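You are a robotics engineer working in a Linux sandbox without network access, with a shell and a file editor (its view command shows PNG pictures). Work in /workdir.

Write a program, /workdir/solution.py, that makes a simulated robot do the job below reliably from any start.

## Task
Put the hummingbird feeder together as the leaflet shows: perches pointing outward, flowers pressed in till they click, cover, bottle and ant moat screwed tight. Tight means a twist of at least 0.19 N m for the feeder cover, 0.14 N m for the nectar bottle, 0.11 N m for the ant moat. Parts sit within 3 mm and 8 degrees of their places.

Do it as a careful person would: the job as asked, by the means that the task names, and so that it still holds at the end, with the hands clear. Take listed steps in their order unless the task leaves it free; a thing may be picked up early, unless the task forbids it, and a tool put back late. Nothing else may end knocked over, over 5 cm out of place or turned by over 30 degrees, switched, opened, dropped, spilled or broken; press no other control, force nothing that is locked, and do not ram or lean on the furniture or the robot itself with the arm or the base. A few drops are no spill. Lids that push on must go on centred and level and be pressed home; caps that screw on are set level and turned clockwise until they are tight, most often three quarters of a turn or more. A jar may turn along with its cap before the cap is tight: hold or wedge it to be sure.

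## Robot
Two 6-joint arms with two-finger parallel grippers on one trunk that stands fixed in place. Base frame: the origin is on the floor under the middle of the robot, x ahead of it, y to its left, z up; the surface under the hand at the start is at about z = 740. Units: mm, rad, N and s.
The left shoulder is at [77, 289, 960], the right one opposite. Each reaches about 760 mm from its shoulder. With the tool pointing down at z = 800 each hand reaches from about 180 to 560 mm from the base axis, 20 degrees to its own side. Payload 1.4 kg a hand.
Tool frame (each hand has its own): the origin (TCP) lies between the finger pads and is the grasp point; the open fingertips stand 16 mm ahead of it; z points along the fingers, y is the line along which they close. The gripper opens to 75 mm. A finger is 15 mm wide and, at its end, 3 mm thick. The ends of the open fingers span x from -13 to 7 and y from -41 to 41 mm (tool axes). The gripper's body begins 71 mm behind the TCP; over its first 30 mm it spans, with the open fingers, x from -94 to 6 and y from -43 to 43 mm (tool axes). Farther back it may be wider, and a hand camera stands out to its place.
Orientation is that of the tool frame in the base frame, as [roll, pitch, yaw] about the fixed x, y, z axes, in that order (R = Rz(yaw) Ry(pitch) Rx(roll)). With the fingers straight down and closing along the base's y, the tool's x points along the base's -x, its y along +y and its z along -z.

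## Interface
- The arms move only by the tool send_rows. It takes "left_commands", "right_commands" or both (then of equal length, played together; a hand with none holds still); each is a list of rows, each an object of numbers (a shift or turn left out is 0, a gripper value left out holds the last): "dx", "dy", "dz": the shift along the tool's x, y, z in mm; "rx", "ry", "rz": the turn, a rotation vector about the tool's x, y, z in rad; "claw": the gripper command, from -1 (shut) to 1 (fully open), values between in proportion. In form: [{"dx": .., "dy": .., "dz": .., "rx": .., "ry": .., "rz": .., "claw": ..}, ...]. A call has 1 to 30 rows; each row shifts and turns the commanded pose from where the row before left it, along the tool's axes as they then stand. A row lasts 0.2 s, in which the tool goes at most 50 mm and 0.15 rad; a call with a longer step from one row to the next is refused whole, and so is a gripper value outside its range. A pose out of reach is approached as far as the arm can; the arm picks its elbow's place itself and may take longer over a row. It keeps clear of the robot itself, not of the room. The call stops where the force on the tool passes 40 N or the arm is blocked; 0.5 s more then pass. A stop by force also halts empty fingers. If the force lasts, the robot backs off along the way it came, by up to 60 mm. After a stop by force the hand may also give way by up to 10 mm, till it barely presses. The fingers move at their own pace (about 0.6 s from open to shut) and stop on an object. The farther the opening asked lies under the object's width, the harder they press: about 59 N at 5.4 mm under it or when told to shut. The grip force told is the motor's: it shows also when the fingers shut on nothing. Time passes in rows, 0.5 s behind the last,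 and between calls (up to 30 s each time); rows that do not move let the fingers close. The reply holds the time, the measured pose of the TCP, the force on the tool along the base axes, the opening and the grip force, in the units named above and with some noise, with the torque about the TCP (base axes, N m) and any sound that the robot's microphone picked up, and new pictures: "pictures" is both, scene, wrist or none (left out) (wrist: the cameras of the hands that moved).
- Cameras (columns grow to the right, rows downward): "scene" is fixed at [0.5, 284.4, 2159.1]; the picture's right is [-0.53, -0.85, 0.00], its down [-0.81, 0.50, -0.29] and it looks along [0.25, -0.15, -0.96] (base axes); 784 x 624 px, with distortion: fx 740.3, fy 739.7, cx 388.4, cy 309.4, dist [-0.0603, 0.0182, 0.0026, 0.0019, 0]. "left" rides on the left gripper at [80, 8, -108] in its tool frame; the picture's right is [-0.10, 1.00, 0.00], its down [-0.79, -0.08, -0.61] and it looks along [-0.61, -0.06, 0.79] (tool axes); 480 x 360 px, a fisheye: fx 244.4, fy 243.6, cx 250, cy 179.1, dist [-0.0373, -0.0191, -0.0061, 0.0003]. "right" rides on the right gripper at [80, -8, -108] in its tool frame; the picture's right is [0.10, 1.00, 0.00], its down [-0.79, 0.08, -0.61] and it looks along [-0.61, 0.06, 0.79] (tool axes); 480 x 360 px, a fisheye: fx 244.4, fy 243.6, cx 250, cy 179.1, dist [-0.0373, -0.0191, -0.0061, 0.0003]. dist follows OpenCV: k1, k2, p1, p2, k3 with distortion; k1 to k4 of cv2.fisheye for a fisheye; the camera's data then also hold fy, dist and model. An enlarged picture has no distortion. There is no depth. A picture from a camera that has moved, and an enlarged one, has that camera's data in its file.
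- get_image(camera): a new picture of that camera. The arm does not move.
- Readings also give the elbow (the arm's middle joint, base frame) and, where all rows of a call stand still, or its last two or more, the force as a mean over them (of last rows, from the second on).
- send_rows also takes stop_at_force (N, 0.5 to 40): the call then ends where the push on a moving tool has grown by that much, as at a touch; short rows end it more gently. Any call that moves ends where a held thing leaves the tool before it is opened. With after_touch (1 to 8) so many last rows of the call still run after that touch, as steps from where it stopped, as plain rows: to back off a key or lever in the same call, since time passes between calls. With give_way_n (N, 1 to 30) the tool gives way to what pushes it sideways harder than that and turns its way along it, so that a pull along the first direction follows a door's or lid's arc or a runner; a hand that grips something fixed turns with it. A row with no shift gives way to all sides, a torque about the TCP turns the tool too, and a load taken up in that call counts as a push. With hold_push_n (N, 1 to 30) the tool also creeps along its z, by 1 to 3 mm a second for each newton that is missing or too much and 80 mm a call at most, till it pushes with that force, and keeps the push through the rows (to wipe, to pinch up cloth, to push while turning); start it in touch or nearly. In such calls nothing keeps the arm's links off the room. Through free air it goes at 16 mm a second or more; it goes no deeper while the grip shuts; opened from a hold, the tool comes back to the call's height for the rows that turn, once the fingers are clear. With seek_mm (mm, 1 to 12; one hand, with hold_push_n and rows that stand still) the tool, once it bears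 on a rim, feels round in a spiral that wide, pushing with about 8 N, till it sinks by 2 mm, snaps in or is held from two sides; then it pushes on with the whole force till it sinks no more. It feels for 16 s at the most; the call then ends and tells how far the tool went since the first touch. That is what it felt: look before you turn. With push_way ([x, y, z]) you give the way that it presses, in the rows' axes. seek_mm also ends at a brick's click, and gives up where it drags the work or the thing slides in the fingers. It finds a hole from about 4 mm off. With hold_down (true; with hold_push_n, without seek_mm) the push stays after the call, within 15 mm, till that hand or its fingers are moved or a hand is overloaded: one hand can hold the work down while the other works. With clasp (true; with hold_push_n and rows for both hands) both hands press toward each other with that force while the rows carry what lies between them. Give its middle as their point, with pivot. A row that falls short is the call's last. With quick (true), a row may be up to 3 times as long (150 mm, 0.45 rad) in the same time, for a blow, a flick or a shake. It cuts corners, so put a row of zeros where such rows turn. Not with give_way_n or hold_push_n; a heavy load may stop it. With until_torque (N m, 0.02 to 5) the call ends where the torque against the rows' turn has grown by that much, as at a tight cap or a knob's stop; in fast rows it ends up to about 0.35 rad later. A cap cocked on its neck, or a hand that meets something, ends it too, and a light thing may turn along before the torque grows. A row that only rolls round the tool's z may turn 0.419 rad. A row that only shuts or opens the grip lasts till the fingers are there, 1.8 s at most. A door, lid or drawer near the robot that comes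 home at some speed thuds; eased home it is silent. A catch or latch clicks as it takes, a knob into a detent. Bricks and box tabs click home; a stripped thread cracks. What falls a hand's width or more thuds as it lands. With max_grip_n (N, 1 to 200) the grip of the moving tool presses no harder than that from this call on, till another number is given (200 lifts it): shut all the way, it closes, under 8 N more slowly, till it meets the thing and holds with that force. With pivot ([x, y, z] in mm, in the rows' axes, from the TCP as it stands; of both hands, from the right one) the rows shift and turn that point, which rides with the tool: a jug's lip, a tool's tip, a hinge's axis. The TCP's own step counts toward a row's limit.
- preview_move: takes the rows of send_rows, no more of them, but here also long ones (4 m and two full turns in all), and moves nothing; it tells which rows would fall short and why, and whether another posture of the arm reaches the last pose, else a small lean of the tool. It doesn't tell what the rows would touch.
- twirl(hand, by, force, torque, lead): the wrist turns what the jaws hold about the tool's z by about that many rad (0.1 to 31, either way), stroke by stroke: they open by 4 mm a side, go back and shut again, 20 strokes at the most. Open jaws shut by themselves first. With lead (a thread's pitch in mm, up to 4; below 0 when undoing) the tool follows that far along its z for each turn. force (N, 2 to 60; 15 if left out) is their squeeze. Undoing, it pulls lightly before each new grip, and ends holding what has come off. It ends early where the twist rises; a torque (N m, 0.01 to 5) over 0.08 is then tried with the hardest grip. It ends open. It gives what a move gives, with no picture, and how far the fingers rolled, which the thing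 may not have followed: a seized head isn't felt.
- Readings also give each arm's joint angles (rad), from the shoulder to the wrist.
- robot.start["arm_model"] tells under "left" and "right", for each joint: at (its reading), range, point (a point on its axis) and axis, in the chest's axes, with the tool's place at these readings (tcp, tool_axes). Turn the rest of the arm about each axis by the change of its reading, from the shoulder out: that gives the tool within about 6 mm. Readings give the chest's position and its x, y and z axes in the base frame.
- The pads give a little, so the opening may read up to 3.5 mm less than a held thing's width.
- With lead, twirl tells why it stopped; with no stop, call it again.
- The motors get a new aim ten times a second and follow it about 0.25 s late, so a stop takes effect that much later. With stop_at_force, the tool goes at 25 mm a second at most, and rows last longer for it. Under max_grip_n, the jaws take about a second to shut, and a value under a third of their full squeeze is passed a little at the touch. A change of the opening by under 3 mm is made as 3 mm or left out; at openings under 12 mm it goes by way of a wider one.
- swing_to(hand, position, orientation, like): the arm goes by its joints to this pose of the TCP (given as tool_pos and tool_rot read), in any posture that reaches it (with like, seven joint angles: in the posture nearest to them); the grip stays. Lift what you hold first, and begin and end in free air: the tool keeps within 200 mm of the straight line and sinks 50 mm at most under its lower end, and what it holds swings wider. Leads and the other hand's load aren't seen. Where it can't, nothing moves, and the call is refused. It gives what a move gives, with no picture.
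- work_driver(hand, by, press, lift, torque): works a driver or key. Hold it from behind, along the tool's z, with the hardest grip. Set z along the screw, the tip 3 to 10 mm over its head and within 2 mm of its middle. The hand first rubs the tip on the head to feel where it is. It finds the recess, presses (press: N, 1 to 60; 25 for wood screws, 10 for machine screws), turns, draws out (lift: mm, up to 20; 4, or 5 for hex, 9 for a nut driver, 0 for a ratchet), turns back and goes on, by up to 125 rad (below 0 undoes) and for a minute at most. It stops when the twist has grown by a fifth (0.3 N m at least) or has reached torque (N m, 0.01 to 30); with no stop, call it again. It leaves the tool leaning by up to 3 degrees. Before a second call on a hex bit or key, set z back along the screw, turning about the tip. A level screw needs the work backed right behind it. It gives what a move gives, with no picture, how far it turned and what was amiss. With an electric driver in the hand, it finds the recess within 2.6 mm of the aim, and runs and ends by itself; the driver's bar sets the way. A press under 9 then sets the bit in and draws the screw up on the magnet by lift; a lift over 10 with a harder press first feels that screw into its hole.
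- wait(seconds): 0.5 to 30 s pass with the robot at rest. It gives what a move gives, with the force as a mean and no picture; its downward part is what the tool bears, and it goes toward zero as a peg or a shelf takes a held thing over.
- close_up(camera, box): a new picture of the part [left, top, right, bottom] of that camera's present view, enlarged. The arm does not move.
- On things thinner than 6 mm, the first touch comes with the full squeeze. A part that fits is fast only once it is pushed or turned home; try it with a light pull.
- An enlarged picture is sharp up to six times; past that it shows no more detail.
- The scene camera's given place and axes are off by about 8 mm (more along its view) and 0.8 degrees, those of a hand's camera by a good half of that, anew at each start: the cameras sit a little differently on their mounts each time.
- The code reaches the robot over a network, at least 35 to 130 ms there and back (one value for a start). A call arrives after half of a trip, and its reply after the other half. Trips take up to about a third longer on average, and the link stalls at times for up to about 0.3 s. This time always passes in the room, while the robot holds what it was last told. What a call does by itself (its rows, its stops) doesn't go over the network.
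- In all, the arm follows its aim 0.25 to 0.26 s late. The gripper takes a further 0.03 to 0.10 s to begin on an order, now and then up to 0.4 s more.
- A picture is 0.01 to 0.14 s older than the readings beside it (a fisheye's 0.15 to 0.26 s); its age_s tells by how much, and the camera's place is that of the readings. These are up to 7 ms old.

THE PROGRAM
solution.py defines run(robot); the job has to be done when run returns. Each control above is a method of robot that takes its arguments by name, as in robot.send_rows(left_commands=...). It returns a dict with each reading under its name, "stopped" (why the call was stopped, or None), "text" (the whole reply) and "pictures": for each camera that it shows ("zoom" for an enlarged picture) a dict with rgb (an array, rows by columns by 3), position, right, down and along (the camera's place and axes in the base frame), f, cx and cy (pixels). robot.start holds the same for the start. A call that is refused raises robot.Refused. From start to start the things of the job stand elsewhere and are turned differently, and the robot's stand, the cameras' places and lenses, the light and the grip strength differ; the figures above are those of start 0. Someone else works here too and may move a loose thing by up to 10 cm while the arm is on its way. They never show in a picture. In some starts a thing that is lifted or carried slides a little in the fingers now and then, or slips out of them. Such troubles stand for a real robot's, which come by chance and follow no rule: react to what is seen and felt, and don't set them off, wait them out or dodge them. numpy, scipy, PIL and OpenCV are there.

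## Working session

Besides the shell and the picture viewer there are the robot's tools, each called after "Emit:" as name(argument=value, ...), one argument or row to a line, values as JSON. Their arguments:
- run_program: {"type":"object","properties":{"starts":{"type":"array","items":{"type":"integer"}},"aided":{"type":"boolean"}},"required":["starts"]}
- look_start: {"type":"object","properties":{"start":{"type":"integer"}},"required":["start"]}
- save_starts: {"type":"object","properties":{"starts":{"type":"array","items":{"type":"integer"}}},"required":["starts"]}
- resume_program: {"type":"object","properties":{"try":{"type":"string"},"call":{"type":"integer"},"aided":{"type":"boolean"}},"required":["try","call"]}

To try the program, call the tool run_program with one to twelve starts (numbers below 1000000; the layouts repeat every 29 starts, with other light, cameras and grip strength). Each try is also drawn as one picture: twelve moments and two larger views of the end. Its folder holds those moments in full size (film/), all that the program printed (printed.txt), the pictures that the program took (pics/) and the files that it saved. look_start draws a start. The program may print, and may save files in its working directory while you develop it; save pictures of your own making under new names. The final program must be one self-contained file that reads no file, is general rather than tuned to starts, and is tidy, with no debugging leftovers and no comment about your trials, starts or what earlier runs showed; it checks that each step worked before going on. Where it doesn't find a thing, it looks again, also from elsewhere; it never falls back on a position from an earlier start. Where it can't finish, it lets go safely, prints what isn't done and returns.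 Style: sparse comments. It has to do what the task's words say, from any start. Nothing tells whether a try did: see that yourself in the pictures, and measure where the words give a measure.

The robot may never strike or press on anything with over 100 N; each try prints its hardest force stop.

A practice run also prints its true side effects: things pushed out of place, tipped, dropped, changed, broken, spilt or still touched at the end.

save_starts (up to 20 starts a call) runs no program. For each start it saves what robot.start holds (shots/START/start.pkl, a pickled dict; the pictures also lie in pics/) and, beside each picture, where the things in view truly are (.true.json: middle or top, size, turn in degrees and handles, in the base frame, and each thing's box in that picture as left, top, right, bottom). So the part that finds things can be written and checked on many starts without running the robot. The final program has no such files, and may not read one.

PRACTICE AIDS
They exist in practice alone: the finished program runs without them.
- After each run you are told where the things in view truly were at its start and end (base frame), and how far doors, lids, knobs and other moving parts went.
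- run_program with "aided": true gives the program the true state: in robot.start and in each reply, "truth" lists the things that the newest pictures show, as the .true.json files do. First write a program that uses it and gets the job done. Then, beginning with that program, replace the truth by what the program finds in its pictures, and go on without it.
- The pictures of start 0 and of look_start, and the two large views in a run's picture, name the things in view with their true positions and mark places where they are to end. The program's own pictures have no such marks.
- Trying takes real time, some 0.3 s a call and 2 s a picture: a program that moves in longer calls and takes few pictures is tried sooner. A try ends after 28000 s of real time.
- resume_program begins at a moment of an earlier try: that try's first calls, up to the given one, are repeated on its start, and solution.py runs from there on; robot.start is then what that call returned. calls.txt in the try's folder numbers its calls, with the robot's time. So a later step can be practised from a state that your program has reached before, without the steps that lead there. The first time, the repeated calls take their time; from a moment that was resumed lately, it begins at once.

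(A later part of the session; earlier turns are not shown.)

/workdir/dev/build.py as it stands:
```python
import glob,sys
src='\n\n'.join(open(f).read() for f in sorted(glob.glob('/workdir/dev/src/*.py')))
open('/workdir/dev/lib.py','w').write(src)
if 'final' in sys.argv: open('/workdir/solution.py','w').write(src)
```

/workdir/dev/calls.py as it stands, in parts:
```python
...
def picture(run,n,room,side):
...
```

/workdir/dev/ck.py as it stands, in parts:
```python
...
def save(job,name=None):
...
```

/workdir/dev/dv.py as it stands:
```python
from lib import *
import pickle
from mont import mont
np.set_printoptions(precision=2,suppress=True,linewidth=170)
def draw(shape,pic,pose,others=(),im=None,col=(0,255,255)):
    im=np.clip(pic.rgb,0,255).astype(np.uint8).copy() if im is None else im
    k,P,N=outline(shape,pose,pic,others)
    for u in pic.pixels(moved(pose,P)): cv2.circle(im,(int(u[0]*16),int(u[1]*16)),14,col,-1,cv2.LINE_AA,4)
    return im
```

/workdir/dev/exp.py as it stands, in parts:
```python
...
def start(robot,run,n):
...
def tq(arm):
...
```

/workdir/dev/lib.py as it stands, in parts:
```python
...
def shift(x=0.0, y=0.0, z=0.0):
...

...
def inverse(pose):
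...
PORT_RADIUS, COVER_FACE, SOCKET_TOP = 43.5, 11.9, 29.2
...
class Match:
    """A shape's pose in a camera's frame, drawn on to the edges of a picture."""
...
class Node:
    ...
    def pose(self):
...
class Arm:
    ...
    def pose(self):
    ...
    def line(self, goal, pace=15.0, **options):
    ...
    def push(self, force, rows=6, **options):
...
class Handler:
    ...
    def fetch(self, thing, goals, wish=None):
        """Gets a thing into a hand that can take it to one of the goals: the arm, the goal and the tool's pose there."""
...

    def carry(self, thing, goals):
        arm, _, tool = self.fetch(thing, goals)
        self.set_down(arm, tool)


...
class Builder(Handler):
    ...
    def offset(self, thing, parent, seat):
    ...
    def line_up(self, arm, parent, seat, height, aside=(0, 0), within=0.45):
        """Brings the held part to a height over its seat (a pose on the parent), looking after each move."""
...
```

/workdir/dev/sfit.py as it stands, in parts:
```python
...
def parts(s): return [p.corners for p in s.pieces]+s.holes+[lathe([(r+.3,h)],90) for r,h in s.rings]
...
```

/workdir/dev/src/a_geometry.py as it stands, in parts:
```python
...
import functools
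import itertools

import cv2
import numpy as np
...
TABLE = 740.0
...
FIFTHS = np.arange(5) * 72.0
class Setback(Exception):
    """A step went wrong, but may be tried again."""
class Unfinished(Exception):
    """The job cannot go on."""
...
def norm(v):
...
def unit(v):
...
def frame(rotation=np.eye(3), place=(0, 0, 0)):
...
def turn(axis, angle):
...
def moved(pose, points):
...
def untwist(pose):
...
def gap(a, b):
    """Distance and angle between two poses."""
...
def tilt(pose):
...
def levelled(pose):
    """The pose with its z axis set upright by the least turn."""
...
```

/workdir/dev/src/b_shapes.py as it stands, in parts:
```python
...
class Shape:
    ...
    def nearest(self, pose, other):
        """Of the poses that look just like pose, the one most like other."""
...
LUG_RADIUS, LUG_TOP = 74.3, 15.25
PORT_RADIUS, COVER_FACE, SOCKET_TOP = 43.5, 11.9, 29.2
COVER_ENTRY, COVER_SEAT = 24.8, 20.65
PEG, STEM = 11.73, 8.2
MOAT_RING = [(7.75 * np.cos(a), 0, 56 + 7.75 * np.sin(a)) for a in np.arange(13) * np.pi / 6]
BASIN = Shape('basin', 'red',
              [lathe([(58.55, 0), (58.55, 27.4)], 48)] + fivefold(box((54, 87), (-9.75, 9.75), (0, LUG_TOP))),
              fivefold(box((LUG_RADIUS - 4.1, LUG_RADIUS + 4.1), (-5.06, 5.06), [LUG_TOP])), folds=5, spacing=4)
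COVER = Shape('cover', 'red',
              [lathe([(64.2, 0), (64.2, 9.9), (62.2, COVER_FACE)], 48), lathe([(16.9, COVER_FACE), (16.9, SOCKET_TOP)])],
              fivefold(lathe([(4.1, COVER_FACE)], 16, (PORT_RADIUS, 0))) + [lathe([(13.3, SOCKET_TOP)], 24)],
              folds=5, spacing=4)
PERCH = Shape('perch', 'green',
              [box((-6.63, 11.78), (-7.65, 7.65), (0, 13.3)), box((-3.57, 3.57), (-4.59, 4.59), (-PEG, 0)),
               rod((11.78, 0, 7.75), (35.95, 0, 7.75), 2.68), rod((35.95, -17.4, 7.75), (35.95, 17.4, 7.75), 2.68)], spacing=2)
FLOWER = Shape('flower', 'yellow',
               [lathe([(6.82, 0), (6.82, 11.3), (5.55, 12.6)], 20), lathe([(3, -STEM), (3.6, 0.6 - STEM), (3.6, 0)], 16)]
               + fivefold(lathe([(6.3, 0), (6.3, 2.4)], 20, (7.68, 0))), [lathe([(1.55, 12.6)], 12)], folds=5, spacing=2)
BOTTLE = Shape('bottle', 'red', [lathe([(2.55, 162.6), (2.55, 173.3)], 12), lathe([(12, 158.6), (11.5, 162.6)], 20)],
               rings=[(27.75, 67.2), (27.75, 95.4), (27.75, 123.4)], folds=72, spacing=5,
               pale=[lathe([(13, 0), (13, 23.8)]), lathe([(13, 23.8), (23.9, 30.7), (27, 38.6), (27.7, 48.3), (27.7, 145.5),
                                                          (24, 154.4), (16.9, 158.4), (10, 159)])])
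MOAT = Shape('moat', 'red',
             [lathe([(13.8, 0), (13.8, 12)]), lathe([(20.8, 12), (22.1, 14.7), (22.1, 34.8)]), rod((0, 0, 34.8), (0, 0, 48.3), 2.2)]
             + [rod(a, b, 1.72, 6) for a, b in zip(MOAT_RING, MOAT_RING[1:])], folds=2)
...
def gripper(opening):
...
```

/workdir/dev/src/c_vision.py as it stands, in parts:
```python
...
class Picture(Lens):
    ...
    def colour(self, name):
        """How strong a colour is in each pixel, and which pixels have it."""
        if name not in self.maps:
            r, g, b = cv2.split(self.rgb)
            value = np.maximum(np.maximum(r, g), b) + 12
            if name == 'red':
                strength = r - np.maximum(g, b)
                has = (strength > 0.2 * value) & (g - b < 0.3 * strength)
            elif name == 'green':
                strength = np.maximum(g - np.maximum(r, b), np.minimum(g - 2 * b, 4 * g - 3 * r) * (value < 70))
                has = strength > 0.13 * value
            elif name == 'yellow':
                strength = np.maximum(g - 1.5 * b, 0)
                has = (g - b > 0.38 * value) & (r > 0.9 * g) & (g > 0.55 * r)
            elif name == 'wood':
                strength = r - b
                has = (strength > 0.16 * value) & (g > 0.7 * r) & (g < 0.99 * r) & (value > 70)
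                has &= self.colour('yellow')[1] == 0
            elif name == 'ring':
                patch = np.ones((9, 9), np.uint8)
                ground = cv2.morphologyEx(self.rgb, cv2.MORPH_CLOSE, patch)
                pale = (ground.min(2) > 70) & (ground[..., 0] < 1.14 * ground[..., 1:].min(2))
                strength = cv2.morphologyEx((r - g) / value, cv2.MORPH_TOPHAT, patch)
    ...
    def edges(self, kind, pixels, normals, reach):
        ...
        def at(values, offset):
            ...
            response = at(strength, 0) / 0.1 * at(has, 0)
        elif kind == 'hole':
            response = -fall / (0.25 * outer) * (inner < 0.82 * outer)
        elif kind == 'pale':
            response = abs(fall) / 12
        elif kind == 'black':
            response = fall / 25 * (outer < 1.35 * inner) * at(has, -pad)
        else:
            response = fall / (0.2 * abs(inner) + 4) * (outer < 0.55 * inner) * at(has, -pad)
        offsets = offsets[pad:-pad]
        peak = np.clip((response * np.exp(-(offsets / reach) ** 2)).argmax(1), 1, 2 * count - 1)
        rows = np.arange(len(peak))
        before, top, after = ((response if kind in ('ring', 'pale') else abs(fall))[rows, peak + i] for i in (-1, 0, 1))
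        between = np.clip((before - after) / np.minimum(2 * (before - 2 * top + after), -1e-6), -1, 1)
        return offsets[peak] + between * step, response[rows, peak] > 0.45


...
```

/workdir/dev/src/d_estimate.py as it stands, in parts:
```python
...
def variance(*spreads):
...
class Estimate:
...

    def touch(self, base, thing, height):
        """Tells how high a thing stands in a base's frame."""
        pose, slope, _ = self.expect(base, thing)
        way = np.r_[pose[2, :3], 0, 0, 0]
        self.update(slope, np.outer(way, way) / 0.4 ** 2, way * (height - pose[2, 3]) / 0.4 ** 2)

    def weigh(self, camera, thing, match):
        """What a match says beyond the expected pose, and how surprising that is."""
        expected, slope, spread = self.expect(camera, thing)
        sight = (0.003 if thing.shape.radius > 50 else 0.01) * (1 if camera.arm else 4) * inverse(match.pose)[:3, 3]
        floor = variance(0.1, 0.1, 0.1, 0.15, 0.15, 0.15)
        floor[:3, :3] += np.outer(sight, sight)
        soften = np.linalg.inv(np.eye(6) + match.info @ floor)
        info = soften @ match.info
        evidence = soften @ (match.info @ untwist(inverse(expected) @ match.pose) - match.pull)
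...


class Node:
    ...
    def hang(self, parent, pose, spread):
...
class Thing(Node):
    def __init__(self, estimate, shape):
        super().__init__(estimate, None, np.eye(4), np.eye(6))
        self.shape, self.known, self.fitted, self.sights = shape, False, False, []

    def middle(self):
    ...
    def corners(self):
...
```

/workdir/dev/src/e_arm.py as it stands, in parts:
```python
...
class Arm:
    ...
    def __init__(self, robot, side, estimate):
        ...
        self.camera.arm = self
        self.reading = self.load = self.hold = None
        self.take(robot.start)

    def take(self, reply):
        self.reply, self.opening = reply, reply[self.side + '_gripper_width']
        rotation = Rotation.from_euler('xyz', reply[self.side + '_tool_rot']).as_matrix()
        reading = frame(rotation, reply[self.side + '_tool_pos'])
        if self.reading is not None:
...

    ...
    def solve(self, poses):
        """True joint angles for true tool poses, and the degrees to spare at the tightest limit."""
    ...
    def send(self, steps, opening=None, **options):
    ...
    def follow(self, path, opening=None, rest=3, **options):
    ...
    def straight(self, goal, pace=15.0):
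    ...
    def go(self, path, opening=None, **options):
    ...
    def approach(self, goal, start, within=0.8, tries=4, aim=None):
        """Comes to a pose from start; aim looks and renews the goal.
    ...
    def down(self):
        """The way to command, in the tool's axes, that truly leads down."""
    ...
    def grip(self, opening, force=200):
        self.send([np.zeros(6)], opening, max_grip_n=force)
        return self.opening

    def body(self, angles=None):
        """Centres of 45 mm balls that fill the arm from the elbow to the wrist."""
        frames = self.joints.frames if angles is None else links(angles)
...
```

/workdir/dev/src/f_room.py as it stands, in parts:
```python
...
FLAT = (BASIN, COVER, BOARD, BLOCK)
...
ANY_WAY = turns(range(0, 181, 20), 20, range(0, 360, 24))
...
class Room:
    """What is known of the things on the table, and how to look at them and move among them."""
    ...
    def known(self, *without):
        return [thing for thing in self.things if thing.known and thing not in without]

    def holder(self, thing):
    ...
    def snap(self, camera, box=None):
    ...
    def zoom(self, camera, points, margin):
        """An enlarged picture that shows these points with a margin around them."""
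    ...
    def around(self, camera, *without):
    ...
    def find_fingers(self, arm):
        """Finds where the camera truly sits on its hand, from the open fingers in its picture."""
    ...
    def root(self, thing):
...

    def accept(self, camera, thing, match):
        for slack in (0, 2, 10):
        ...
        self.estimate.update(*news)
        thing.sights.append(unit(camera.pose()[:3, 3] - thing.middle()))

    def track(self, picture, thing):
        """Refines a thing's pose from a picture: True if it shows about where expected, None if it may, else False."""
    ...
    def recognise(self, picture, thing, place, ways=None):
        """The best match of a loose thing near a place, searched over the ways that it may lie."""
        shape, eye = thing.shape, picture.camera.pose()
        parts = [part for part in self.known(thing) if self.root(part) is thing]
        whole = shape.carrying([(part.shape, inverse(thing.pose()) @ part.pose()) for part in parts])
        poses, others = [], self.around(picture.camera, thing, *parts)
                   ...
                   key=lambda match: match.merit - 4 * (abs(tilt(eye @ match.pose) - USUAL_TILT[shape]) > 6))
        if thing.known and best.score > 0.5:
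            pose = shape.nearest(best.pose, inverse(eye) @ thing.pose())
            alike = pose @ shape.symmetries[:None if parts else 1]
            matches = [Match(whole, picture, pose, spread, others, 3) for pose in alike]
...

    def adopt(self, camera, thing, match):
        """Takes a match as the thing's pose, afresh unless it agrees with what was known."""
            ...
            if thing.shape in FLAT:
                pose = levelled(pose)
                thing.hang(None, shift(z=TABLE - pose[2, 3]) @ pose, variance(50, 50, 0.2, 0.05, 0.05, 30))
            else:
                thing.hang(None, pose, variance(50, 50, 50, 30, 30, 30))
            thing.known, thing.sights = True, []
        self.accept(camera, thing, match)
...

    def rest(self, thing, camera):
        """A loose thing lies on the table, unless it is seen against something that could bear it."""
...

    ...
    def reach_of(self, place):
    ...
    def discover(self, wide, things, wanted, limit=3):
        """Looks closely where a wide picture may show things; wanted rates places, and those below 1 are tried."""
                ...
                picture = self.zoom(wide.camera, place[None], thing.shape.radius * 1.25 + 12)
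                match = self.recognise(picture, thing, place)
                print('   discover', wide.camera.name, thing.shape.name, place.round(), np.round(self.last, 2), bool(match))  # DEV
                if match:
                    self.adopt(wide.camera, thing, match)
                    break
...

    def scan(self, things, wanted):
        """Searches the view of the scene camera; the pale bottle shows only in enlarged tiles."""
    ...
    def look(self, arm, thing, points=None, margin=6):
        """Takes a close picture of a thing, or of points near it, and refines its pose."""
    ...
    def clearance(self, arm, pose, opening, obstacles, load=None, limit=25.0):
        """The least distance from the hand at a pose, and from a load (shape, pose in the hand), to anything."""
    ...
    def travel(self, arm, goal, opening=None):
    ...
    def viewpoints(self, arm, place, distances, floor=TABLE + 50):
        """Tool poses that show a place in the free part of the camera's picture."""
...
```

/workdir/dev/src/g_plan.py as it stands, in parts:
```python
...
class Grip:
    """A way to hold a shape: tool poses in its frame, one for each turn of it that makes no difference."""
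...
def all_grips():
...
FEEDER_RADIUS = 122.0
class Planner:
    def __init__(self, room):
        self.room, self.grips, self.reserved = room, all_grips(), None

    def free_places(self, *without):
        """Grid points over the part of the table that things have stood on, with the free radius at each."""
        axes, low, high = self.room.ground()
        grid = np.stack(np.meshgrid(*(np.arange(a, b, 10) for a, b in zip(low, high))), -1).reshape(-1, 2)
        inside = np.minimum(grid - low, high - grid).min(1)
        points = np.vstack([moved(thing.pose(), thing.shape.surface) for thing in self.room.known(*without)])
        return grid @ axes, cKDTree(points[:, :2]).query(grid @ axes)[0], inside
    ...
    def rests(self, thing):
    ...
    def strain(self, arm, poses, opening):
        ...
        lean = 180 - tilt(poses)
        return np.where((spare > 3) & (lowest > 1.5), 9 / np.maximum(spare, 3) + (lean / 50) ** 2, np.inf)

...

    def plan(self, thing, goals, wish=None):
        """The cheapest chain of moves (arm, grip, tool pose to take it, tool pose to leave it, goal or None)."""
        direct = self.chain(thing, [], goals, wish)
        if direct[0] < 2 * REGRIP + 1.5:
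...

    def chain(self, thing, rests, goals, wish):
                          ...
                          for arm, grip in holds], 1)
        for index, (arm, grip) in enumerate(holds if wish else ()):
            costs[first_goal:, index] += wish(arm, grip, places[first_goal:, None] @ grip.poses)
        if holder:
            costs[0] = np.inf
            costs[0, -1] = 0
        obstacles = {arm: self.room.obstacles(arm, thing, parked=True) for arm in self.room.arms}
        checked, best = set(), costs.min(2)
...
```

```bash
cd /workdir/dev && python - <<'E'
s=open('src/c_vision.py').read()
s=s.replace("""                strength = np.maximum(g - 1.5 * b, 0)
                has = (g - b > 0.38 * value) & (r > 0.9 * g) & (g > 0.55 * r)
""","""                strength = np.maximum(g - b - 0.2 * value, 0)
                has = np.searchsorted((0.06, 0.18), strength / value) / 2 * (r > 0.9 * g) * (g > 0.52 * r)
""")
s=s.replace("response = fall / (0.2 * abs(inner) + 4) * (outer < 0.55 * inner) * at(has, -pad)","response = fall / (0.2 * abs(inner) + 4) * (outer < 0.55 * inner) * (at(has, -pad) > 0.4)")
s=s.replace('"""How strong a colour is in each pixel, and which pixels have it."""','"""How strong a colour is in each pixel, and which pixels have it (0.5: maybe)."""')
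open('src/c_vision.py','w').write(s)
s=open('src/f_room.py').read()
s=s.replace("parts = [part for part in self.known(thing) if self.root(part) is thing]\n        whole","parts = [part for part in self.parts(thing) if part.fitted]\n        whole")
s=s.replace("""    def accept(self""","""    def parts(self, thing):
        return [part for part in self.known(thing) if self.root(part) is thing]

    def accept(self""")
open('src/f_room.py','w').write(s)
E
python build.py; cat > cur.py <<'E'
from exp import *
def main(robot):
    job,room=start(robot,'032',429)
    basin,cover,thing=room.basin,room.cover,room.bottle
    arm,i,tool=job.fetch(thing,[(cover.pose()@shift(z=SOCKET_TOP),0)]); seat=inverse(cover.pose())@tool@thing.local
    def rel(): return job.offset(thing,cover,seat)
    def where(tag): print(tag,robot.n,rel(),tq(arm))
    room.travel(arm,shift(z=22)@tool)
    job.line_up(arm,cover,seat,4); ck.save(job,'over')
    for h in range(-3,-22,-3):
        arm.line(shift(z=h-rel()[2])@arm.pose(),2.0); where('== down')
        if arm.reply[arm.side+'_wrist_force'][2]>9: break
    arm.push(10); where('push'); arm.push(1); where('ease')
    room.look(arm,basin); room.look(arm,thing); where('seen'); ck.save(job,'seated')
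E
```

```text
(no output)
```

Emit:
resume_program(
  try="032_start0",
  call=429,
)

```text
start 0: the program ran to its end; ended at 745 s after 31 calls; force stops 0; side effects: feeder bottle is still touched; picture: runs/033_start0/film.png
truly, at the start (base frame, mm): feeder basin middle [478.0, -58.0, 754.0], turned 28.0 degrees; perch middle [257.0, 315.0, 746.0], turned 84.0 degrees; perch middle [253.0, 96.0, 746.0], turned -163.0 degrees; perch middle [328.0, 168.0, 754.0], turned -70.0 degrees; perch middle [314.0, -17.0, 746.0], turned 77.0 degrees; perch middle [562.0, 385.0, 746.0], turned 41.0 degrees; feeder cover middle [332.0, -322.0, 756.0], turned 85.0 degrees; feeding flower middle [482.0, 348.0, 750.0], turned -105.0 degrees; feeding flower middle [545.0, 152.0, 750.0], turned 124.0 degrees; feeding flower middle [277.0, 367.0, 750.0], turned 63.0 degrees; feeding flower middle [244.0, -76.0, 750.0], turned 86.0 degrees; feeding flower middle [531.0, 212.0, 750.0], turned 172.0 degrees; nectar bottle middle [539.0, -229.0, 827.0], turned -28.0 degrees; ant moat middle [548.0, -431.0, 762.0], turned -108.0 degrees; drying board middle [400.0, 240.0, 750.0], turned -90.0 degrees; bottle block middle [563.0, -311.0, 755.0], turned -98.0 degrees
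truly, at the end (base frame, mm): feeder basin middle [302.0, -162.0, 754.0], turned -41.0 degrees; perch middle [257.0, 315.0, 746.0], turned 84.0 degrees; perch middle [314.0, -68.0, 757.0], turned 85.0 degrees; perch middle [328.0, 168.0, 754.0], turned -70.0 degrees; perch middle [394.0, -139.0, 757.0], turned 12.0 degrees; perch middle [352.0, -236.0, 757.0], turned -59.0 degrees; feeder cover middle [305.0, -158.0, 776.0], turned 39.0 degrees; feeding flower middle [346.0, -143.0, 776.0], turned -160.0 degrees; feeding flower middle [545.0, 152.0, 750.0], turned 124.0 degrees; feeding flower middle [303.0, -114.0, 776.0], turned -143.0 degrees; feeding flower middle [263.0, -146.0, 776.0], turned 40.0 degrees; feeding flower middle [281.0, -195.0, 776.0], turned 101.0 degrees; nectar bottle middle [305.0, -158.0, 870.0], turned -21.0 degrees; ant moat middle [548.0, -431.0, 762.0], turned -108.0 degrees; bottle block middle [563.0, -311.0, 755.0], turned -98.0 degrees; drying board middle [400.0, 240.0, 750.0], turned -90.0 degrees
cpu 4 calls 460 None
```

```bash
cd /workdir/dev && ./lg | head -60 | cut -c1-130
```

```text
 plan bottle [('right', 'main', 20, 20, ([ 301., -161., 912.]), (0))]
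 look 433 right bottle True [12.9 0. 0.89 61.9 ] [ 539.8 -228.4 825.9] 0.4
 look 435 right bottle True [ 8.97 0. 0.93 69.87] [ 539.6 -228.4 825.9] 0.4
 at 438 [0.17 0.81 0.78 0.18 0.17 0.13] [-7.4, -0.8, -0.1]
 gripped bottle 55.0 55.4 29.6
 look 441 right bottle True [ 0.94 0. 0.91 54.27] [ 541.2 -227.8 846.1] 0.9
 in hand [-0.25 0.28 0.03 0.27 -0.15 -2.07]
 plan bottle [('right', 'main', 21, 20, ([ 302., -160., 912.]), (0))]
 look 443 right bottle True [ 1.03 0. 0.95 60.26] [ 301.3 -161.7 899.5] 0.5
 look 444 right basin True [ 0.95 0. 0.96 59.44] [ 306.5 -164.7 753.5] 0.0
 over 444 [-4.05 -1.67 22.37 -0.18 0.53 -1.67]
 look 446 right basin True [ 1.16 0. 0.98 55.75] [ 306.4 -164.6 753.5] 0.0
 over 446 [ 1.87 -3.18 5.61 -0.5 -0.48 0.16]
 look 448 right basin True [ 3.51 0. 0.97 56.93] [ 306.4 -164.7 753.5] 0.0
 over 448 [ 1.29 -0.05 3.87 -0.17 -0.29 -0.18]
 look 450 right basin True [ 2.21 0. 0.97 54.78] [ 306.5 -164.7 753.5] 0.0
 over 450 [-0.59 -0.28 3.65 -0.07 -0.06 -0.03]
 look 452 right basin True [ 0.64 0. 0.97 54.85] [ 306.5 -164.7 753.5] 0.0
 over 452 [ 0.31 -0.15 3.72 0.04 -0.11 0. ]
CHECKPOINT 452 over
== down 453 [ 0.38 0.24 -2.31 0.1 -0.1 -0.08] roll 7 Mz 0.01 F [0.2, 0.3, 1.6] z 909.7 
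== down 454 [ 0.64 0.25 -5.74 0.16 -0.13 -0.05] roll 7 Mz 0.01 F [0.2, 0.5, 2.4] z 906.2 
== down 455 [ 0.18 0.01 -9.02 0.11 0.03 -0.04] roll 7 Mz 0.03 F [-1.4, -0.3, 5.0] z 902.9 
== down 456 [-0.26 -0.06 -9.58 0.13 -0.02 -0.03] roll 7 Mz 0.04 F [-0.8, -0.5, 14.7] z 902.4 
push 457 [-0.03 -0.18 -9.45 0.13 -0.02 -0.02] roll 7 Mz 0.05 F [-0.3, 0.0, 12.5] z 902.5 
ease 458 [ 1.05 0.42 -8.39 0.12 -0.15 -0.03] roll 7 Mz 0.06 F [-0.6, 0.1, -1.0] z 903.6 
 look 459 right basin True [ 1.72 0. 0.9 41.87] [ 306.5 -164.7 753.5] 0.0
 look 460 right bottle True [ 1.02 0. 0.77 32.69] [ 304.4 -159.9 867.6] 0.3
seen 460 [ 0.97 0.34 -8.76 0.17 -0.2 -0.04] roll 7 Mz 0.06 F [-0.6, 0.1, -1.0] z 903.3 
CHECKPOINT 460 seated
```

```bash
cd /workdir/dev && cat > src/h_job.py <<'E'
# ---------------------------------------------------------------- handling

SQUEEZE = {BASIN: 200, COVER: 200, PERCH: 200, FLOWER: 200, BOTTLE: 30, MOAT: 30}
TILES = np.array([(x, y, TABLE) for x in (310, 470, 630) for y in range(-550, 551, 220)], float)


class Handler:
    """Finds things, picks them up and puts them down."""

    def __init__(self, robot):
        self.robot, self.room = robot, Room(robot)
        self.planner = Planner(self.room)

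    def missing(self):
        return [thing for thing in self.room.things if not thing.known]

    def reachable(self, place):
        return self.room.reach_of(place) / 790

    def park(self, *arms):
        for arm in arms:
            if gap(arm.pose(), self.room.home(arm))[0] > 20:
                self.room.travel(arm, self.room.home(arm))

    def view(self, arm, place, distances, rate):
        """Takes the camera to the free viewpoint whose joint angles rate lowest."""
        room = self.room
        poses = room.viewpoints(arm, place, distances, TABLE + (110 if room.bottle.known else 210))
        obstacles, load = room.obstacles(arm), arm.load and (arm.load.shape, arm.load.local)
        for pose in poses[np.argsort(rate(arm.solve(poses)[0]))] if len(poses) else ():
            if room.clearance(arm, pose, arm.opening, obstacles, load, 50) > 40:
                room.travel(arm, pose)
                return True

    def survey(self):
        room = self.room
        blind = [arm for arm in room.arms if not room.find_fingers(arm)]
        self.park(*room.arms)
        room.scan(self.missing(), self.reachable)
        for arm in room.arms:
            self.calibrate(arm, arm in blind)
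            self.park(arm)
        self.search(self.missing())
        room.footprints = [thing.corners() for thing in room.known()]

    def calibrate(self, arm, blind):
        """Looks at the large things from postures that differ most, which shows the arm's errors."""
        room, postures = self.room, [arm.solve(arm.pose())[0]]
        blind = blind and not room.find_fingers(arm)
        marks = sorted((thing for thing in room.known() if thing.shape in FLAT[:3]),
                       key=lambda thing: norm(thing.middle() - arm.shoulder[:3, 3]))
        for mark in [*marks[:2], room.basin, *marks[:2]]:
            if mark.known and self.view(arm, mark.middle(), (240, 310, 380),
                                        lambda angles: -np.min([norm(angles - posture) for posture in postures], 0)):
                postures.append(arm.solve(arm.pose())[0])
                blind = blind and not room.find_fingers(arm)
                if room.look(arm, mark) is False:
                    self.lose(mark)
                if self.missing():
                    room.discover(room.snap(arm.camera), self.missing(), self.reachable, 1)

    def lose(self, thing):
        if self.room.holder(thing):
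            self.room.holder(thing).load = None
        thing.hang(None, thing.pose(), np.eye(6))
        thing.known = thing.fitted = False

    def search(self, things):
        """Looks for lost things with the hands' cameras where they are, from above, and then from place to place."""
        room = self.room

        def lost():
            return [thing for thing in things if not thing.known]

        for arm in room.arms:
            if lost() and gap(arm.pose(), room.home(arm))[0] > 20:
                room.discover(room.snap(arm.camera), lost(), self.reachable)
        if lost():
            self.park(*room.arms)
            room.scan(self.missing(), self.reachable)
        last = lost()[0].middle() if lost() else np.zeros(3)
        places = [last] * bool(last[2] > 500) + sorted(TILES, key=lambda place: norm(place - last))
        for place in places:
            arm = room.arms[int(place[1] < 0)]
            if not lost():
                return
            self.park(room.other(arm))
            if self.view(arm, place, (260, 330), lambda angles: norm(angles[:, 3:])):
                room.discover(room.snap(arm.camera), self.missing(), self.reachable)
                room.discover(room.snap(room.scene), lost(), self.reachable)

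    def sight(self, arm, thing, *focus):
        if self.room.look(arm, thing, *focus) is False:
            if thing is not arm.load or not arm.holds():
                self.lose(thing)
                raise Setback(f'the {thing.shape.name} is not where it was')

    def close_on(self, arm, thing, grip):
        arm.hold = grip
        arm.grip(0, SQUEEZE[thing.shape])
        print('   gripped', self.robot.n, thing.shape.name, arm.opening, grip.width, arm.reply[arm.side + '_wrist_force'])  # DEV
        if not arm.holds():
            raise Setback(f'the grip on the {thing.shape.name} failed')

    def grasp(self, arm, thing, grip, tool):
        """Closes a hand on a thing, unless it turns out to lie otherwise than was planned for."""
        room, planned = self.room, thing.pose()
        hold = inverse(planned) @ tool
        self.park(room.other(arm))
        self.planner.tried = arm, tool
        room.travel(arm, tool @ shift(z=-50), grip.opening)
        for back in (20, 0):
            self.sight(arm, room.root(thing))
            pose = thing.shape.nearest(thing.pose(), planned)
            distance, angle = gap(planned, pose)
            if distance > 12 or angle > 14:
                return False
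            floor = max(TABLE, thing.corners()[:, 2].min())
            goal = shift(z=max(0, floor + 1 - moved(pose @ hold, gripper(grip.opening).hull)[:, 2].min())) @ pose @ hold
            arm.approach(goal @ shift(z=-back), goal @ shift(z=-back - 12), tries=1 if back else 3)
        self.close_on(arm, thing, grip)
        aside = untwist(inverse(arm.pose()) @ pose @ hold)[1]
        room.root(thing).local = shift(*(-aside * arm.pose()[:3, 1])) @ room.root(thing).local
        return True

    def pick(self, arm, thing, grip, tool):
        if self.grasp(arm, thing, grip, tool):
            thing.hang(arm.hand, thing.pose(), variance(1.5, 1.5, 1.5, 4, 4, 4))
            arm.load = thing
            arm.go(arm.straight(shift(z=25) @ arm.pose()))
            self.sight(arm, thing)

    def release(self, arm, parent=None, slack=1.0):
        thing = arm.load
        arm.grip(arm.hold.opening)
        thing.hang(parent, thing.pose(), variance(*[slack] * 3, *[2 * slack] * 3))
        arm.load = None

    def set_down(self, arm, tool):
        room, thing = self.room, arm.load
        self.planner.tried = arm, tool
        room.travel(arm, shift(z=20) @ tool)
        self.sight(arm, thing)
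        tool = shift(z=TABLE - moved(tool @ thing.local, thing.shape.corners)[:, 2].min()) @ tool
        arm.approach(shift(z=4) @ tool, shift(z=16) @ tool, 1.5, 2)
        arm.line(shift(z=-1.5) @ tool, 3.0)
        self.release(arm, slack=3.0)
        if thing.shape in FLAT:
            room.lay(thing, thing.pose(), 4, 4)
        arm.line(arm.pose() @ shift(z=-45))
        self.sight(arm, thing)

    def fetch(self, thing, goals):
        """Gets a thing into a hand that can take it to one of the goals: that arm, and its tool's pose there."""
        for _ in range(12):
            moves = self.planner.plan(thing, goals)
            arm, grip, take, leave, goal = moves[0]
            print(' plan', self.robot.n, thing.shape.name, [(m[0].side, m[1].kind, round(180 - tilt(m[2])), round(180 - tilt(m[3])), m[3][:3, 3].round()) for m in moves])  # DEV
            if arm.load is not thing:
                self.pick(arm, thing, grip, take)
            elif goal is None:
                self.set_down(arm, leave)
            else:
                return arm, leave
        raise Setback(f'the {thing.shape.name} could not be taken the right way round')

    def carry(self, thing, goals):
        self.set_down(*self.fetch(thing, goals))

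    def empty_hands(self, keep=None):
        for arm in self.room.arms:
            if arm.load not in (None, keep):
                self.carry(arm.load, self.planner.rests(arm.load))

    def back_off(self):
        """After a setback: notes what has slipped out, lets go of what is not carried and draws the hands back."""
        self.planner.shun()
        for arm in self.room.arms:
            if arm.load and not arm.holds():
                self.lose(arm.load)
            if not arm.load and arm.hold and arm.opening < arm.hold.opening - 5:
                arm.grip(arm.hold.opening)
            if gap(arm.pose(), self.room.home(arm))[0] > 20:
                ways = [shift(z=30) @ arm.pose()] * bool(arm.load) + [arm.pose() @ shift(z=-back) for back in (40, 20)]
                arm.line(next((way for way in ways if arm.solve(way)[1] > 0), arm.pose()))

    def attempt(self, step, *arguments, tries=8):
        for _ in range(tries):
            try:
                return step(*arguments)
            except (Setback, self.robot.Refused) as error:
                trouble = error
                print('Setback:', trouble)
                print('SETBACK', self.robot.n, trouble)  # DEV
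                self.back_off()
        raise Unfinished(trouble)
E
cat > src/i_feeder.py <<'E'
# ---------------------------------------------------------------- assembly

# Heights of a part on the one that takes it: at the first touch, at rest, and home.
HEIGHTS = {COVER: (27.4, 24.8, 20.65), PERCH: (LUG_TOP + PEG, LUG_TOP, LUG_TOP), FLOWER: (COVER_FACE + 8.9, COVER_FACE, COVER_FACE),
           BOTTLE: (SOCKET_TOP, 20.7, 17.0), MOAT: (173.3, 167.0, 163.0)}
PLACES = {PERCH: [turn(Z, angle) @ shift(LUG_RADIUS) for angle in FIFTHS],
          FLOWER: [turn(Z, angle) @ shift(PORT_RADIUS) for angle in FIFTHS]}
SEARCH = [(0, 0), (0, 0)] + [(radius * np.cos(2.4 * i), radius * np.sin(2.4 * i)) for i, radius in enumerate(np.linspace(0.8, 1.8, 6))]
# The push while screwing. The feeder turns on the table at about 0.025 N m for each newton, well over tight.
PUSH = {COVER: 20, BOTTLE: 15, MOAT: 12}
TURN_GRIP = {COVER: (31, 36, 56), BOTTLE: (123, 55.4, 75), MOAT: (30.5, 44.2, 64)}


class Builder(Handler):
    def parent(self, thing):
        room = self.room
        return {COVER: room.basin, PERCH: room.basin, FLOWER: room.cover, BOTTLE: room.cover, MOAT: room.bottle}[thing.shape]

    def need(self, *things):
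        self.search(things)
        for thing in things:
            if not thing.known:
                raise Unfinished(f'a {thing.shape.name} was not found')

    def loose(self):
        room = self.room
        return [thing for thing in room.known(room.basin, room.board, room.block) if thing.parent is None]

    def site(self):
        """Where to build: one hand must get straight above the tall feeder, and the other must reach its side."""
        room = self.room
        places, free, inside = self.planner.free_places(*room.known(room.board, room.block))
        here = room.basin.pose()[:2, 3]
        stay = norm(places - here).argmin()
        places[stay] = here
        cost = 0.08 * np.clip(FEEDER_RADIUS + 8 - free, 0, None) + 0.1 * np.clip(65 - inside, 0, None) + 1.5
        cost[(free < 98) | (inside < 28)] += 100
        cost[stay] -= 1.5
        for thing in self.loose():
            apart = cKDTree(moved(thing.pose(), thing.shape.surface)[:, :2]).query(places)[0]
            cost += (apart < FEEDER_RADIUS) * (3.0 if thing is room.bottle else 1.0)
        totals = []
        for arm in room.arms:
            offsets = places - arm.shoulder[:2, 3]
            tools = turn(Z, np.degrees(np.arctan2(offsets[:, 1], offsets[:, 0])) + [[0], [50]]) @ turn(Y, 180)
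            tools[..., :2, 3], tools[..., 2, 3] = places, [[TABLE + 40], [TABLE + 235]]
            spare = arm.solve(tools)[1].min(0)
            across = norm(places - room.other(arm).shoulder[:2, 3])
            totals.append(cost + 15 / np.maximum(spare, 0.5) + 0.03 * np.clip(across - 520, 0, None) + 100 * (across > 660))
        return places[np.min(totals, 0).argmin()]

    def settle(self):
        """Sees that the basin stands on a good site with room around it."""
        room, basin, planner = self.room, self.room.basin, self.planner
        self.need(basin)
        if planner.reserved is None or norm(basin.pose()[:2, 3] - planner.reserved) > 25:
            planner.reserved = self.site()
            print('site', planner.reserved, basin.pose()[:2, 3])  # DEV
        place = planner.reserved
        for thing in self.loose():
            if norm(moved(thing.pose(), thing.shape.surface)[:, :2] - place).min() < FEEDER_RADIUS - 8:
                self.empty_hands()
                self.carry(thing, planner.rests(thing))
        if norm(basin.pose()[:2, 3] - place) > 25 or basin.parent:
            self.empty_hands(basin)
            if room.parts(basin):
                self.slide(place)
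            else:
                self.carry(basin, [(shift(*place, TABLE) @ turn(Z, yaw), 0) for yaw in range(0, 72, 12)])

    def slide(self, place):
        """Moves the half-built feeder over the table, by its highest fast part."""
        room, basin = self.room, self.room.basin
        handle = room.bottle if room.bottle.fitted else room.cover
        way = shift(*(place - basin.pose()[:2, 3]))
        moves = self.planner.chain(handle, [], [(way @ handle.pose(), 0)], room.parts(basin) + [basin])[1]
        if not moves:
            raise Setback('no way was found to move the feeder back')
        arm, grip, take = moves[0][:3]
        if self.grasp(arm, handle, grip, take):
            start, goal = arm.pose(), shift(*(place - basin.pose()[:2, 3])) @ arm.pose()
            arm.line(goal, 5.0)
            arm.approach(goal, goal, 3.0, 1)
            arm.grip(grip.opening)
            room.lay(basin, shift(*(arm.pose() - start)[:2, 3]) @ basin.pose(), 4, 8)
            arm.line(arm.pose() @ shift(z=-45))
            self.refind(arm)

    def refind(self, arm):
        """Finds the feeder anew, however it has turned."""
        room, basin = self.room, self.room.basin
        match = room.recognise(room.zoom(arm.camera, basin.corners(), 22), basin, basin.middle())
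        print('   refind', self.robot.n, np.round(room.last, 2))  # DEV
        if not match:
            self.lose(basin)
            raise Setback('the feeder is not where it was')
        room.adopt(arm.camera, basin, match)

    def height(self, arm, thing, seat):
        """Of a held part over its seat, allowing for how the arm bends."""
        bend = 0.1 * max(arm.reply[arm.side + '_wrist_force'][2] - 2, 0)
        return (inverse(self.parent(thing).pose() @ seat) @ thing.pose())[2, 3] + bend

    def line_up(self, arm, seat, height, aside):
        """Brings the held part to a height over its seat, looking after each move."""
        room, thing = self.room, arm.load
        parent = self.parent(thing)

        def aim():
            if parent is room.bottle:
                self.sight(arm, parent)
            else:
                self.sight(arm, room.basin, (parent.pose() @ seat)[None, :3, 3], 80 if thing.shape is COVER else 55)
            print('      over', self.robot.n, untwist(inverse(parent.pose() @ seat @ shift(*aside, height)) @ thing.pose()))  # DEV
            return parent.pose() @ seat @ shift(*aside, height) @ inverse(thing.local)

        self.sight(arm, thing)
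        goal = aim()
        if gap(goal, arm.pose())[0] > 40:
            raise Setback('the feeder was moved')
        arm.approach(goal, shift(z=11) @ goal, 0.45, 7, aim)

    def set_in(self, thing):
        """Takes a part to a free place on the feeder and lowers it till it rests there."""
        room, parent = self.room, self.parent(thing)
        touch, rest, _ = HEIGHTS[thing.shape]
        taken = [part.local[:2, 3] for part in room.parts(room.basin) if part.shape is thing.shape]
        places = [place for place in PLACES.get(thing.shape, [np.eye(4)]) if all(norm(place[:2, 3] - at) > 10 for at in taken)]
        arm, tool = self.fetch(thing, [(parent.pose() @ place @ shift(z=rest), 0) for place in places])
        seat = inverse(parent.pose()) @ tool @ thing.local @ shift(z=-rest)
        self.planner.tried = arm, tool
        self.park(room.other(arm))
        room.travel(arm, shift(z=touch - rest + 16) @ tool)
        for aside in SEARCH:
            self.line_up(arm, seat, touch + 3, aside)
            arm.sounds = ''
            for goal, limit in ((touch - 5.5, max(touch - 2.6, rest + 1.3)), (rest - 1.5, max((touch + rest) / 2, rest + 1.3))):
                arm.go(arm.straight(shift(z=min(0, goal - self.height(arm, thing, seat))) @ arm.pose(), 2.0))
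                print('   down', self.robot.n, self.height(arm, thing, seat).round(1), round(limit, 1), arm.reply[arm.side + '_wrist_force'], arm.sounds)  # DEV
                if self.height(arm, thing, seat) > limit and not arm.sounds:
                    break
            else:
                return arm, seat
            arm.go(arm.straight(shift(z=9) @ arm.pose()))
        raise Setback(f'the {thing.shape.name} did not go in')

    def let_go(self, arm, seat, height):
        thing = arm.load
        arm.push(1)
        self.release(arm)
        parent = self.parent(thing)
        pose = frame(levelled(inverse(parent.pose()) @ thing.pose())[:3, :3] if thing.shape is not PERCH else seat[:3, :3], seat[:3, 3])
        thing.hang(parent, parent.pose() @ pose @ shift(z=height), variance(0.5, 0.5, 1, 1, 1, 3))

    def insert(self, thing):
        """Puts in a perch, or a flower, which has to click."""
        arm, seat = self.set_in(thing)
        home = HEIGHTS[thing.shape][2]
        for force in (12, 20, 30, 30) if thing.shape is FLOWER else (10,):
            if not arm.sounds:
                arm.push(force)
        height = self.height(arm, thing, seat)
        print('   pushed', self.robot.n, (height - home).round(1), arm.sounds)  # DEV
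        if height > home + (2 if thing.shape is FLOWER else 5) and not arm.sounds:
            raise Setback(f'the {thing.shape.name} did not go home')
        self.let_go(arm, seat, home)
        thing.fitted = True
        arm.line(arm.pose() @ shift(z=-40))
        self.check(arm, thing)

    def check(self, arm, thing):
        """Looks whether a part sits where it belongs."""
        expected = thing.local
        self.sight(arm, self.room.basin)
        self.sight(arm, thing)
        distance, angle = gap(expected, thing.shape.nearest(thing.local, expected))
        print('   check', thing.shape.name, untwist(inverse(expected) @ thing.local))  # DEV
        if distance > 3.5 or angle > 9:
            self.lose(thing)
            raise Setback(f'the {thing.shape.name} does not sit right')

    def arc(self, arm, thing):
        """The longest run of free tool poses, clockwise round a part and straight above it, relative to its foot."""
        height, _, opening = TURN_GRIP[thing.shape]
        ring = turn(Z, -np.arange(0, 360, 7.5)) @ shift(z=height) @ turn(Y, 180) @ shift(x=1.5)
        tools, obstacles = shift(*thing.pose()[:3, 3]) @ ring, self.room.obstacles(arm, thing, parked=True)
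        spare = np.minimum(arm.solve(tools)[1], arm.solve(shift(z=13) @ tools)[1])
        free = [room > 3 and self.room.clearance(arm, tool, opening, obstacles) > 2 for room, tool in zip(spare, tools)]
        runs = [list(run) for good, run in itertools.groupby(range(2 * len(ring)), lambda i: free[i % len(ring)]) if good]
        return ring[np.array(max(runs, key=len, default=[]), int)[:30] % len(ring)]

    def screw(self, thing):
        """Turns a part till the whole feeder, pressed on to the table, turns along."""
        room, basin, parent = self.room, self.room.basin, self.parent(thing)
        _, rest, home = HEIGHTS[thing.shape]
        grip, testing, total = Grip(None, *TURN_GRIP[thing.shape][1:], 0, 'main'), False, 0.0
        arm, ring = max(((arm, self.arc(arm, thing)) for arm in room.arms), key=lambda pair: len(pair[1]))
        if len(ring) < 6:
            self.planner.reserved = None
            raise Setback(f'no hand can turn the {thing.shape.name}')

        def tools():
            return shift(*(moved(thing.pose(), (0, 0, TURN_GRIP[thing.shape][0])) - (0, 0, TURN_GRIP[thing.shape][0]))) @ ring

        def aim():
            self.sight(arm, basin)
            if thing is not room.cover:
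                room.look(arm, thing)
            return tools()[0]

        self.park(room.other(arm))
        room.travel(arm, shift(z=12) @ tools()[0], grip.opening)
        while total < 1500:
            goal = aim()
            arm.approach(goal, shift(z=12) @ goal, 1.0, 3)
            path, before = tools()[:5 if testing else None], basin.pose()
            self.close_on(arm, thing, grip)
            held = inverse(arm.pose()) @ thing.pose()
            arm.push(PUSH[thing.shape], 4)
            limit = {} if testing else {'until_torque': 0.3}
            stopped = arm.follow(arm.pose() @ inverse(path[0]) @ path[1:], rest=0, hold_push_n=PUSH[thing.shape],
                                 push_way=arm.down(), **limit)
            torque = arm.reply[arm.side + '_moment'][2]
            arm.push(1, 4)
            pose = arm.pose() @ held
            arm.grip(grip.opening)
            reached = int(np.argmin([gap(arm.pose(), tool)[1] for tool in path]))
            total += 7.5 * reached + 30
            thing.hang(basin, shift(z=pose[2, 3] - thing.pose()[2, 3]) @ thing.pose(), np.eye(6))
            self.refind(arm)
            slip = (10 - untwist(inverse(before) @ basin.pose())[5]) % 72 - 10
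            pose = inverse(parent.pose()) @ pose
            thing.hang(parent, parent.pose() @ frame(levelled(pose)[:3, :3], (0, 0, pose[2, 3])), variance(0.4, 0.4, 1.5, 0.5, 0.5, 5))
            print('   stroke', self.robot.n, reached * 7.5, bool(stopped), 'Mz', torque, 'slip', slip.round(1), 'height', pose[2, 3].round(1), basin.pose()[:2, 3], arm.sounds)  # DEV
            if testing and slip > 9:
                break
            testing = bool(stopped) or slip > 8
            arm.go(shift(z=2) @ tools()[:reached + 1][::-1])
        else:
            self.lose(thing)
            raise Setback(f'the {thing.shape.name} does not get tight')
        if thing is room.cover:
            room.turned(room.zoom(arm.camera, thing.corners(), 8), thing)
        else:
            room.look(arm, thing)
        print('   tight', self.robot.n, untwist(thing.local))  # DEV
        thing.fitted = True

    def fit(self, shape):
        """Fits one more part of a shape, going on from wherever an earlier attempt ended."""
        room = self.room
        parts = [thing for thing in room.things if thing.shape is shape and not thing.fitted]
        thing = min(parts, key=lambda part: (not part.parent, not part.known, part.failures, norm(part.middle() - room.basin.middle())))
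        thing.failures += 1
        self.need(room.basin, thing)
        if thing.parent is not self.parent(thing):
            self.settle()
            self.empty_hands(thing)
            if shape not in PUSH:
                return self.insert(thing)
            arm, seat = self.set_in(thing)
            arm.push(8)
            self.let_go(arm, seat, self.height(arm, thing, seat))
            arm.line(arm.pose() @ shift(z=-12 if tilt(arm.pose()) > 165 else -45))
        self.screw(thing)

    def build(self):
        self.attempt(self.survey)
        ck.save(self)  # DEV
        self.assemble()

    def assemble(self):
        for shape in (COVER, PERCH, FLOWER, BOTTLE, MOAT):
            while any(thing.shape is shape and not thing.fitted for thing in self.room.things):
                self.attempt(self.fit, shape)
                ck.save(self, shape.name)  # DEV
        self.attempt(self.park, *self.room.arms)
E
python - <<'E'
s=open('src/f_room.py').read()
s=s.replace("""                pose = levelled(pose)
                thing.hang(None, shift(z=TABLE - pose[2, 3]) @ pose, variance(50, 50, 0.2, 0.05, 0.05, 30))
""","""                self.lay(thing, pose, 50, 30)
""")
s=s.replace("""    def rest(self, thing, camera):""",'''    def lay(self, thing, pose, slack, swing):
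        thing.hang(None, shift(z=TABLE - pose[2, 3]) @ levelled(pose), variance(slack, slack, 0.2, 0.05, 0.05, swing))

    def turned(self, picture, thing):
        """Finds how a part has turned on its seat."""
        pose, others = inverse(picture.camera.pose()) @ thing.pose(), self.around(picture.camera, thing)
        best = max((Match(thing.shape, picture, pose @ turn(Z, angle), variance(1, 1, 2, 1, 1, 6), others, 14)
                    for angle in range(-36, 36, 8)), key=lambda match: match.merit)
        thing.local = thing.local @ turn(Z, untwist(inverse(pose) @ best.pose)[5])
        self.track(picture, thing)

    def rest(self, thing, camera):''')
s=s.replace("""        return [thing for thing in self.things if thing.known and thing not in without]""","""        return [thing for thing in self.things if thing.known and self.root(thing).known and thing not in without]""")
s=s.replace("return [part for part in self.known(thing) if self.root(part) is thing]","return [part for part in self.things if part is not thing and self.root(part) is thing]")
s=s.replace("""                match = self.recognise(picture, thing, place)
                print(""","""                match = self.recognise(picture, thing, place)
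                if not match and wide.camera.arm and thing.shape in (PERCH, FLOWER, MOAT):
                    match = self.recognise(picture, thing, place, ANY_WAY)
                print(""")
s=s.replace("if thing.known and best.score > 0.5:","if (thing.known or parts) and best.score > 0.5:")
s=s.replace("""            pose = shape.nearest(best.pose, inverse(eye) @ thing.pose())
            alike""","""            pose = shape.nearest(best.pose, inverse(eye) @ thing.pose())
            alike""")
s=s.replace("thing.known, thing.sights = True, []","thing.known = True").replace("        thing.sights.append(unit(camera.pose()[:3, 3] - thing.middle()))\n","")
open('src/f_room.py','w').write(s)
s=open('src/d_estimate.py').read()
s=s.replace("self.fitted, self.sights = shape, False, False, []","self.fitted, self.failures = shape, False, False, 0")
a=s.index("    def touch("); b=s.index("    def weigh("); s=s[:a]+s[b:]
open('src/d_estimate.py','w').write(s)
s=open('src/e_arm.py').read()
s=s.replace("self.reading = self.load = self.hold = None\n","self.reading = self.load = self.hold = None\n        self.sounds = ''\n")
s=s.replace("""        rotation = Rotation.from_euler""","""        self.sounds += ''.join(line for line in reply['text'].splitlines() if line.startswith('heard'))
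        rotation = Rotation.from_euler""")
s=s.replace("""        self.send([np.zeros(6)], opening, max_grip_n=force)
        return self.opening
""","""        self.send([np.zeros(6)], opening, max_grip_n=force)

    def holds(self):
        return abs(self.opening - self.hold.width) < 4.5
""")
open('src/e_arm.py','w').write(s)
s=open('src/g_plan.py').read()
s=s.replace("room, all_grips(), None\n","""room, all_grips(), None
        self.tried, self.shunned = None, []

    def shun(self):
        \"\"\"Steers later plans away from the tool pose that was tried last.\"\"\"
        self.shunned += [self.tried] * bool(self.tried)
        self.tried = None
""")
s=s.replace("""        return np.where((spare > 3) & (lowest > 1.5), 9 / np.maximum(spare, 3) + (lean / 50) ** 2, np.inf)""","""        cost = 9 / np.maximum(spare, 3) + (lean / 50) ** 2
        for other, tool in self.shunned:
            alike = (poses[..., :3, :3] * tool[:3, :3]).sum((-1, -2)) > 2.8
            cost += 2.5 * (alike & (norm(poses[..., :3, 3] - tool[:3, 3]) < 25) & (other is arm))
        return np.where((spare > 3) & (lowest > 1.5), cost, np.inf)""")
s=s.replace("def plan(self, thing, goals, wish=None):","def plan(self, thing, goals):").replace(", goals, wish)",", goals)")
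s=s.replace("def chain(self, thing, rests, goals):","def chain(self, thing, rests, goals, ignored=()):")
s=s.replace("""        for index, (arm, grip) in enumerate(holds if wish else ()):
            costs[first_goal:, index] += wish(arm, grip, places[first_goal:, None] @ grip.poses)
""","")
s=s.replace("self.room.obstacles(arm, thing, parked=True) for","self.room.obstacles(arm, thing, *ignored, parked=True) for")
open('src/g_plan.py','w').write(s)
s=open('src/b_shapes.py').read()
s=s.replace("COVER_ENTRY, COVER_SEAT = 24.8, 20.65\n","")
open('src/b_shapes.py','w').write(s)
s=open('src/a_geometry.py').read()
s=s.replace("import itertools\n","import itertools\nimport ck  # DEV\n")
open('src/a_geometry.py','w').write(s)
E
cat > ck.py <<'E'
import pickle
def save(job,name=None):
    import lib
    class P(pickle.Pickler):
        def persistent_id(s,o):
            if o is job.robot: return 'robot'
            if o is job.planner.grips: return 'grips'
            if isinstance(o,lib.Shape): return o.name.upper()
    n=job.robot.n
    P(open(f'ck_{n}.pkl','wb')).dump(job); print('CHECKPOINT',n,name)
def restore(robot,path):
    import lib
    class U(pickle.Unpickler):
        def persistent_load(s,k): return robot if k=='robot' else None if k=='planner' else lib.all_grips() if k=='grips' else getattr(lib,k)
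    job=U(open(path,'rb')).load()
    if job.planner is None:
        job.planner=lib.Planner(job.room)
        for t in job.room.things: t.failures=0
        for arm in job.room.arms: arm.sounds=''
    if robot is not None: robot.n=int(path.split('_')[-1][:-4]); open('offset','w').write(str(robot.n))
    return job
E
python build.py; cat > cur.py <<'E'
from exp import *
def main(robot):
    job,room=start(robot,'033',460)
    job.planner.reserved=room.basin.pose()[:2,3]
    arm=room.arms[1]; job.let_go(arm,np.eye(4),20.4); arm.line(arm.pose()@shift(z=-45))
    job.screw(room.bottle); ck.save(job,'bottle')
    thing=room.moat; parent=room.bottle
    arm,tool=job.fetch(thing,[(parent.pose()@shift(z=167),0)]); seat=inverse(parent.pose())@tool@thing.local@shift(z=-167)
    room.travel(arm,shift(z=22)@tool); job.line_up(arm,seat,176.3,(0,0)); ck.save(job,'over')
    for h in range(171,160,-2):
        arm.line(shift(z=h-job.height(arm,thing,seat))@arm.pose(),2.0); print('down',job.height(arm,thing,seat),tq(arm))
        if arm.reply[arm.side+'_wrist_force'][2]>7: break
    ck.save(job,'seated')
E
```

```text
(no output)
```

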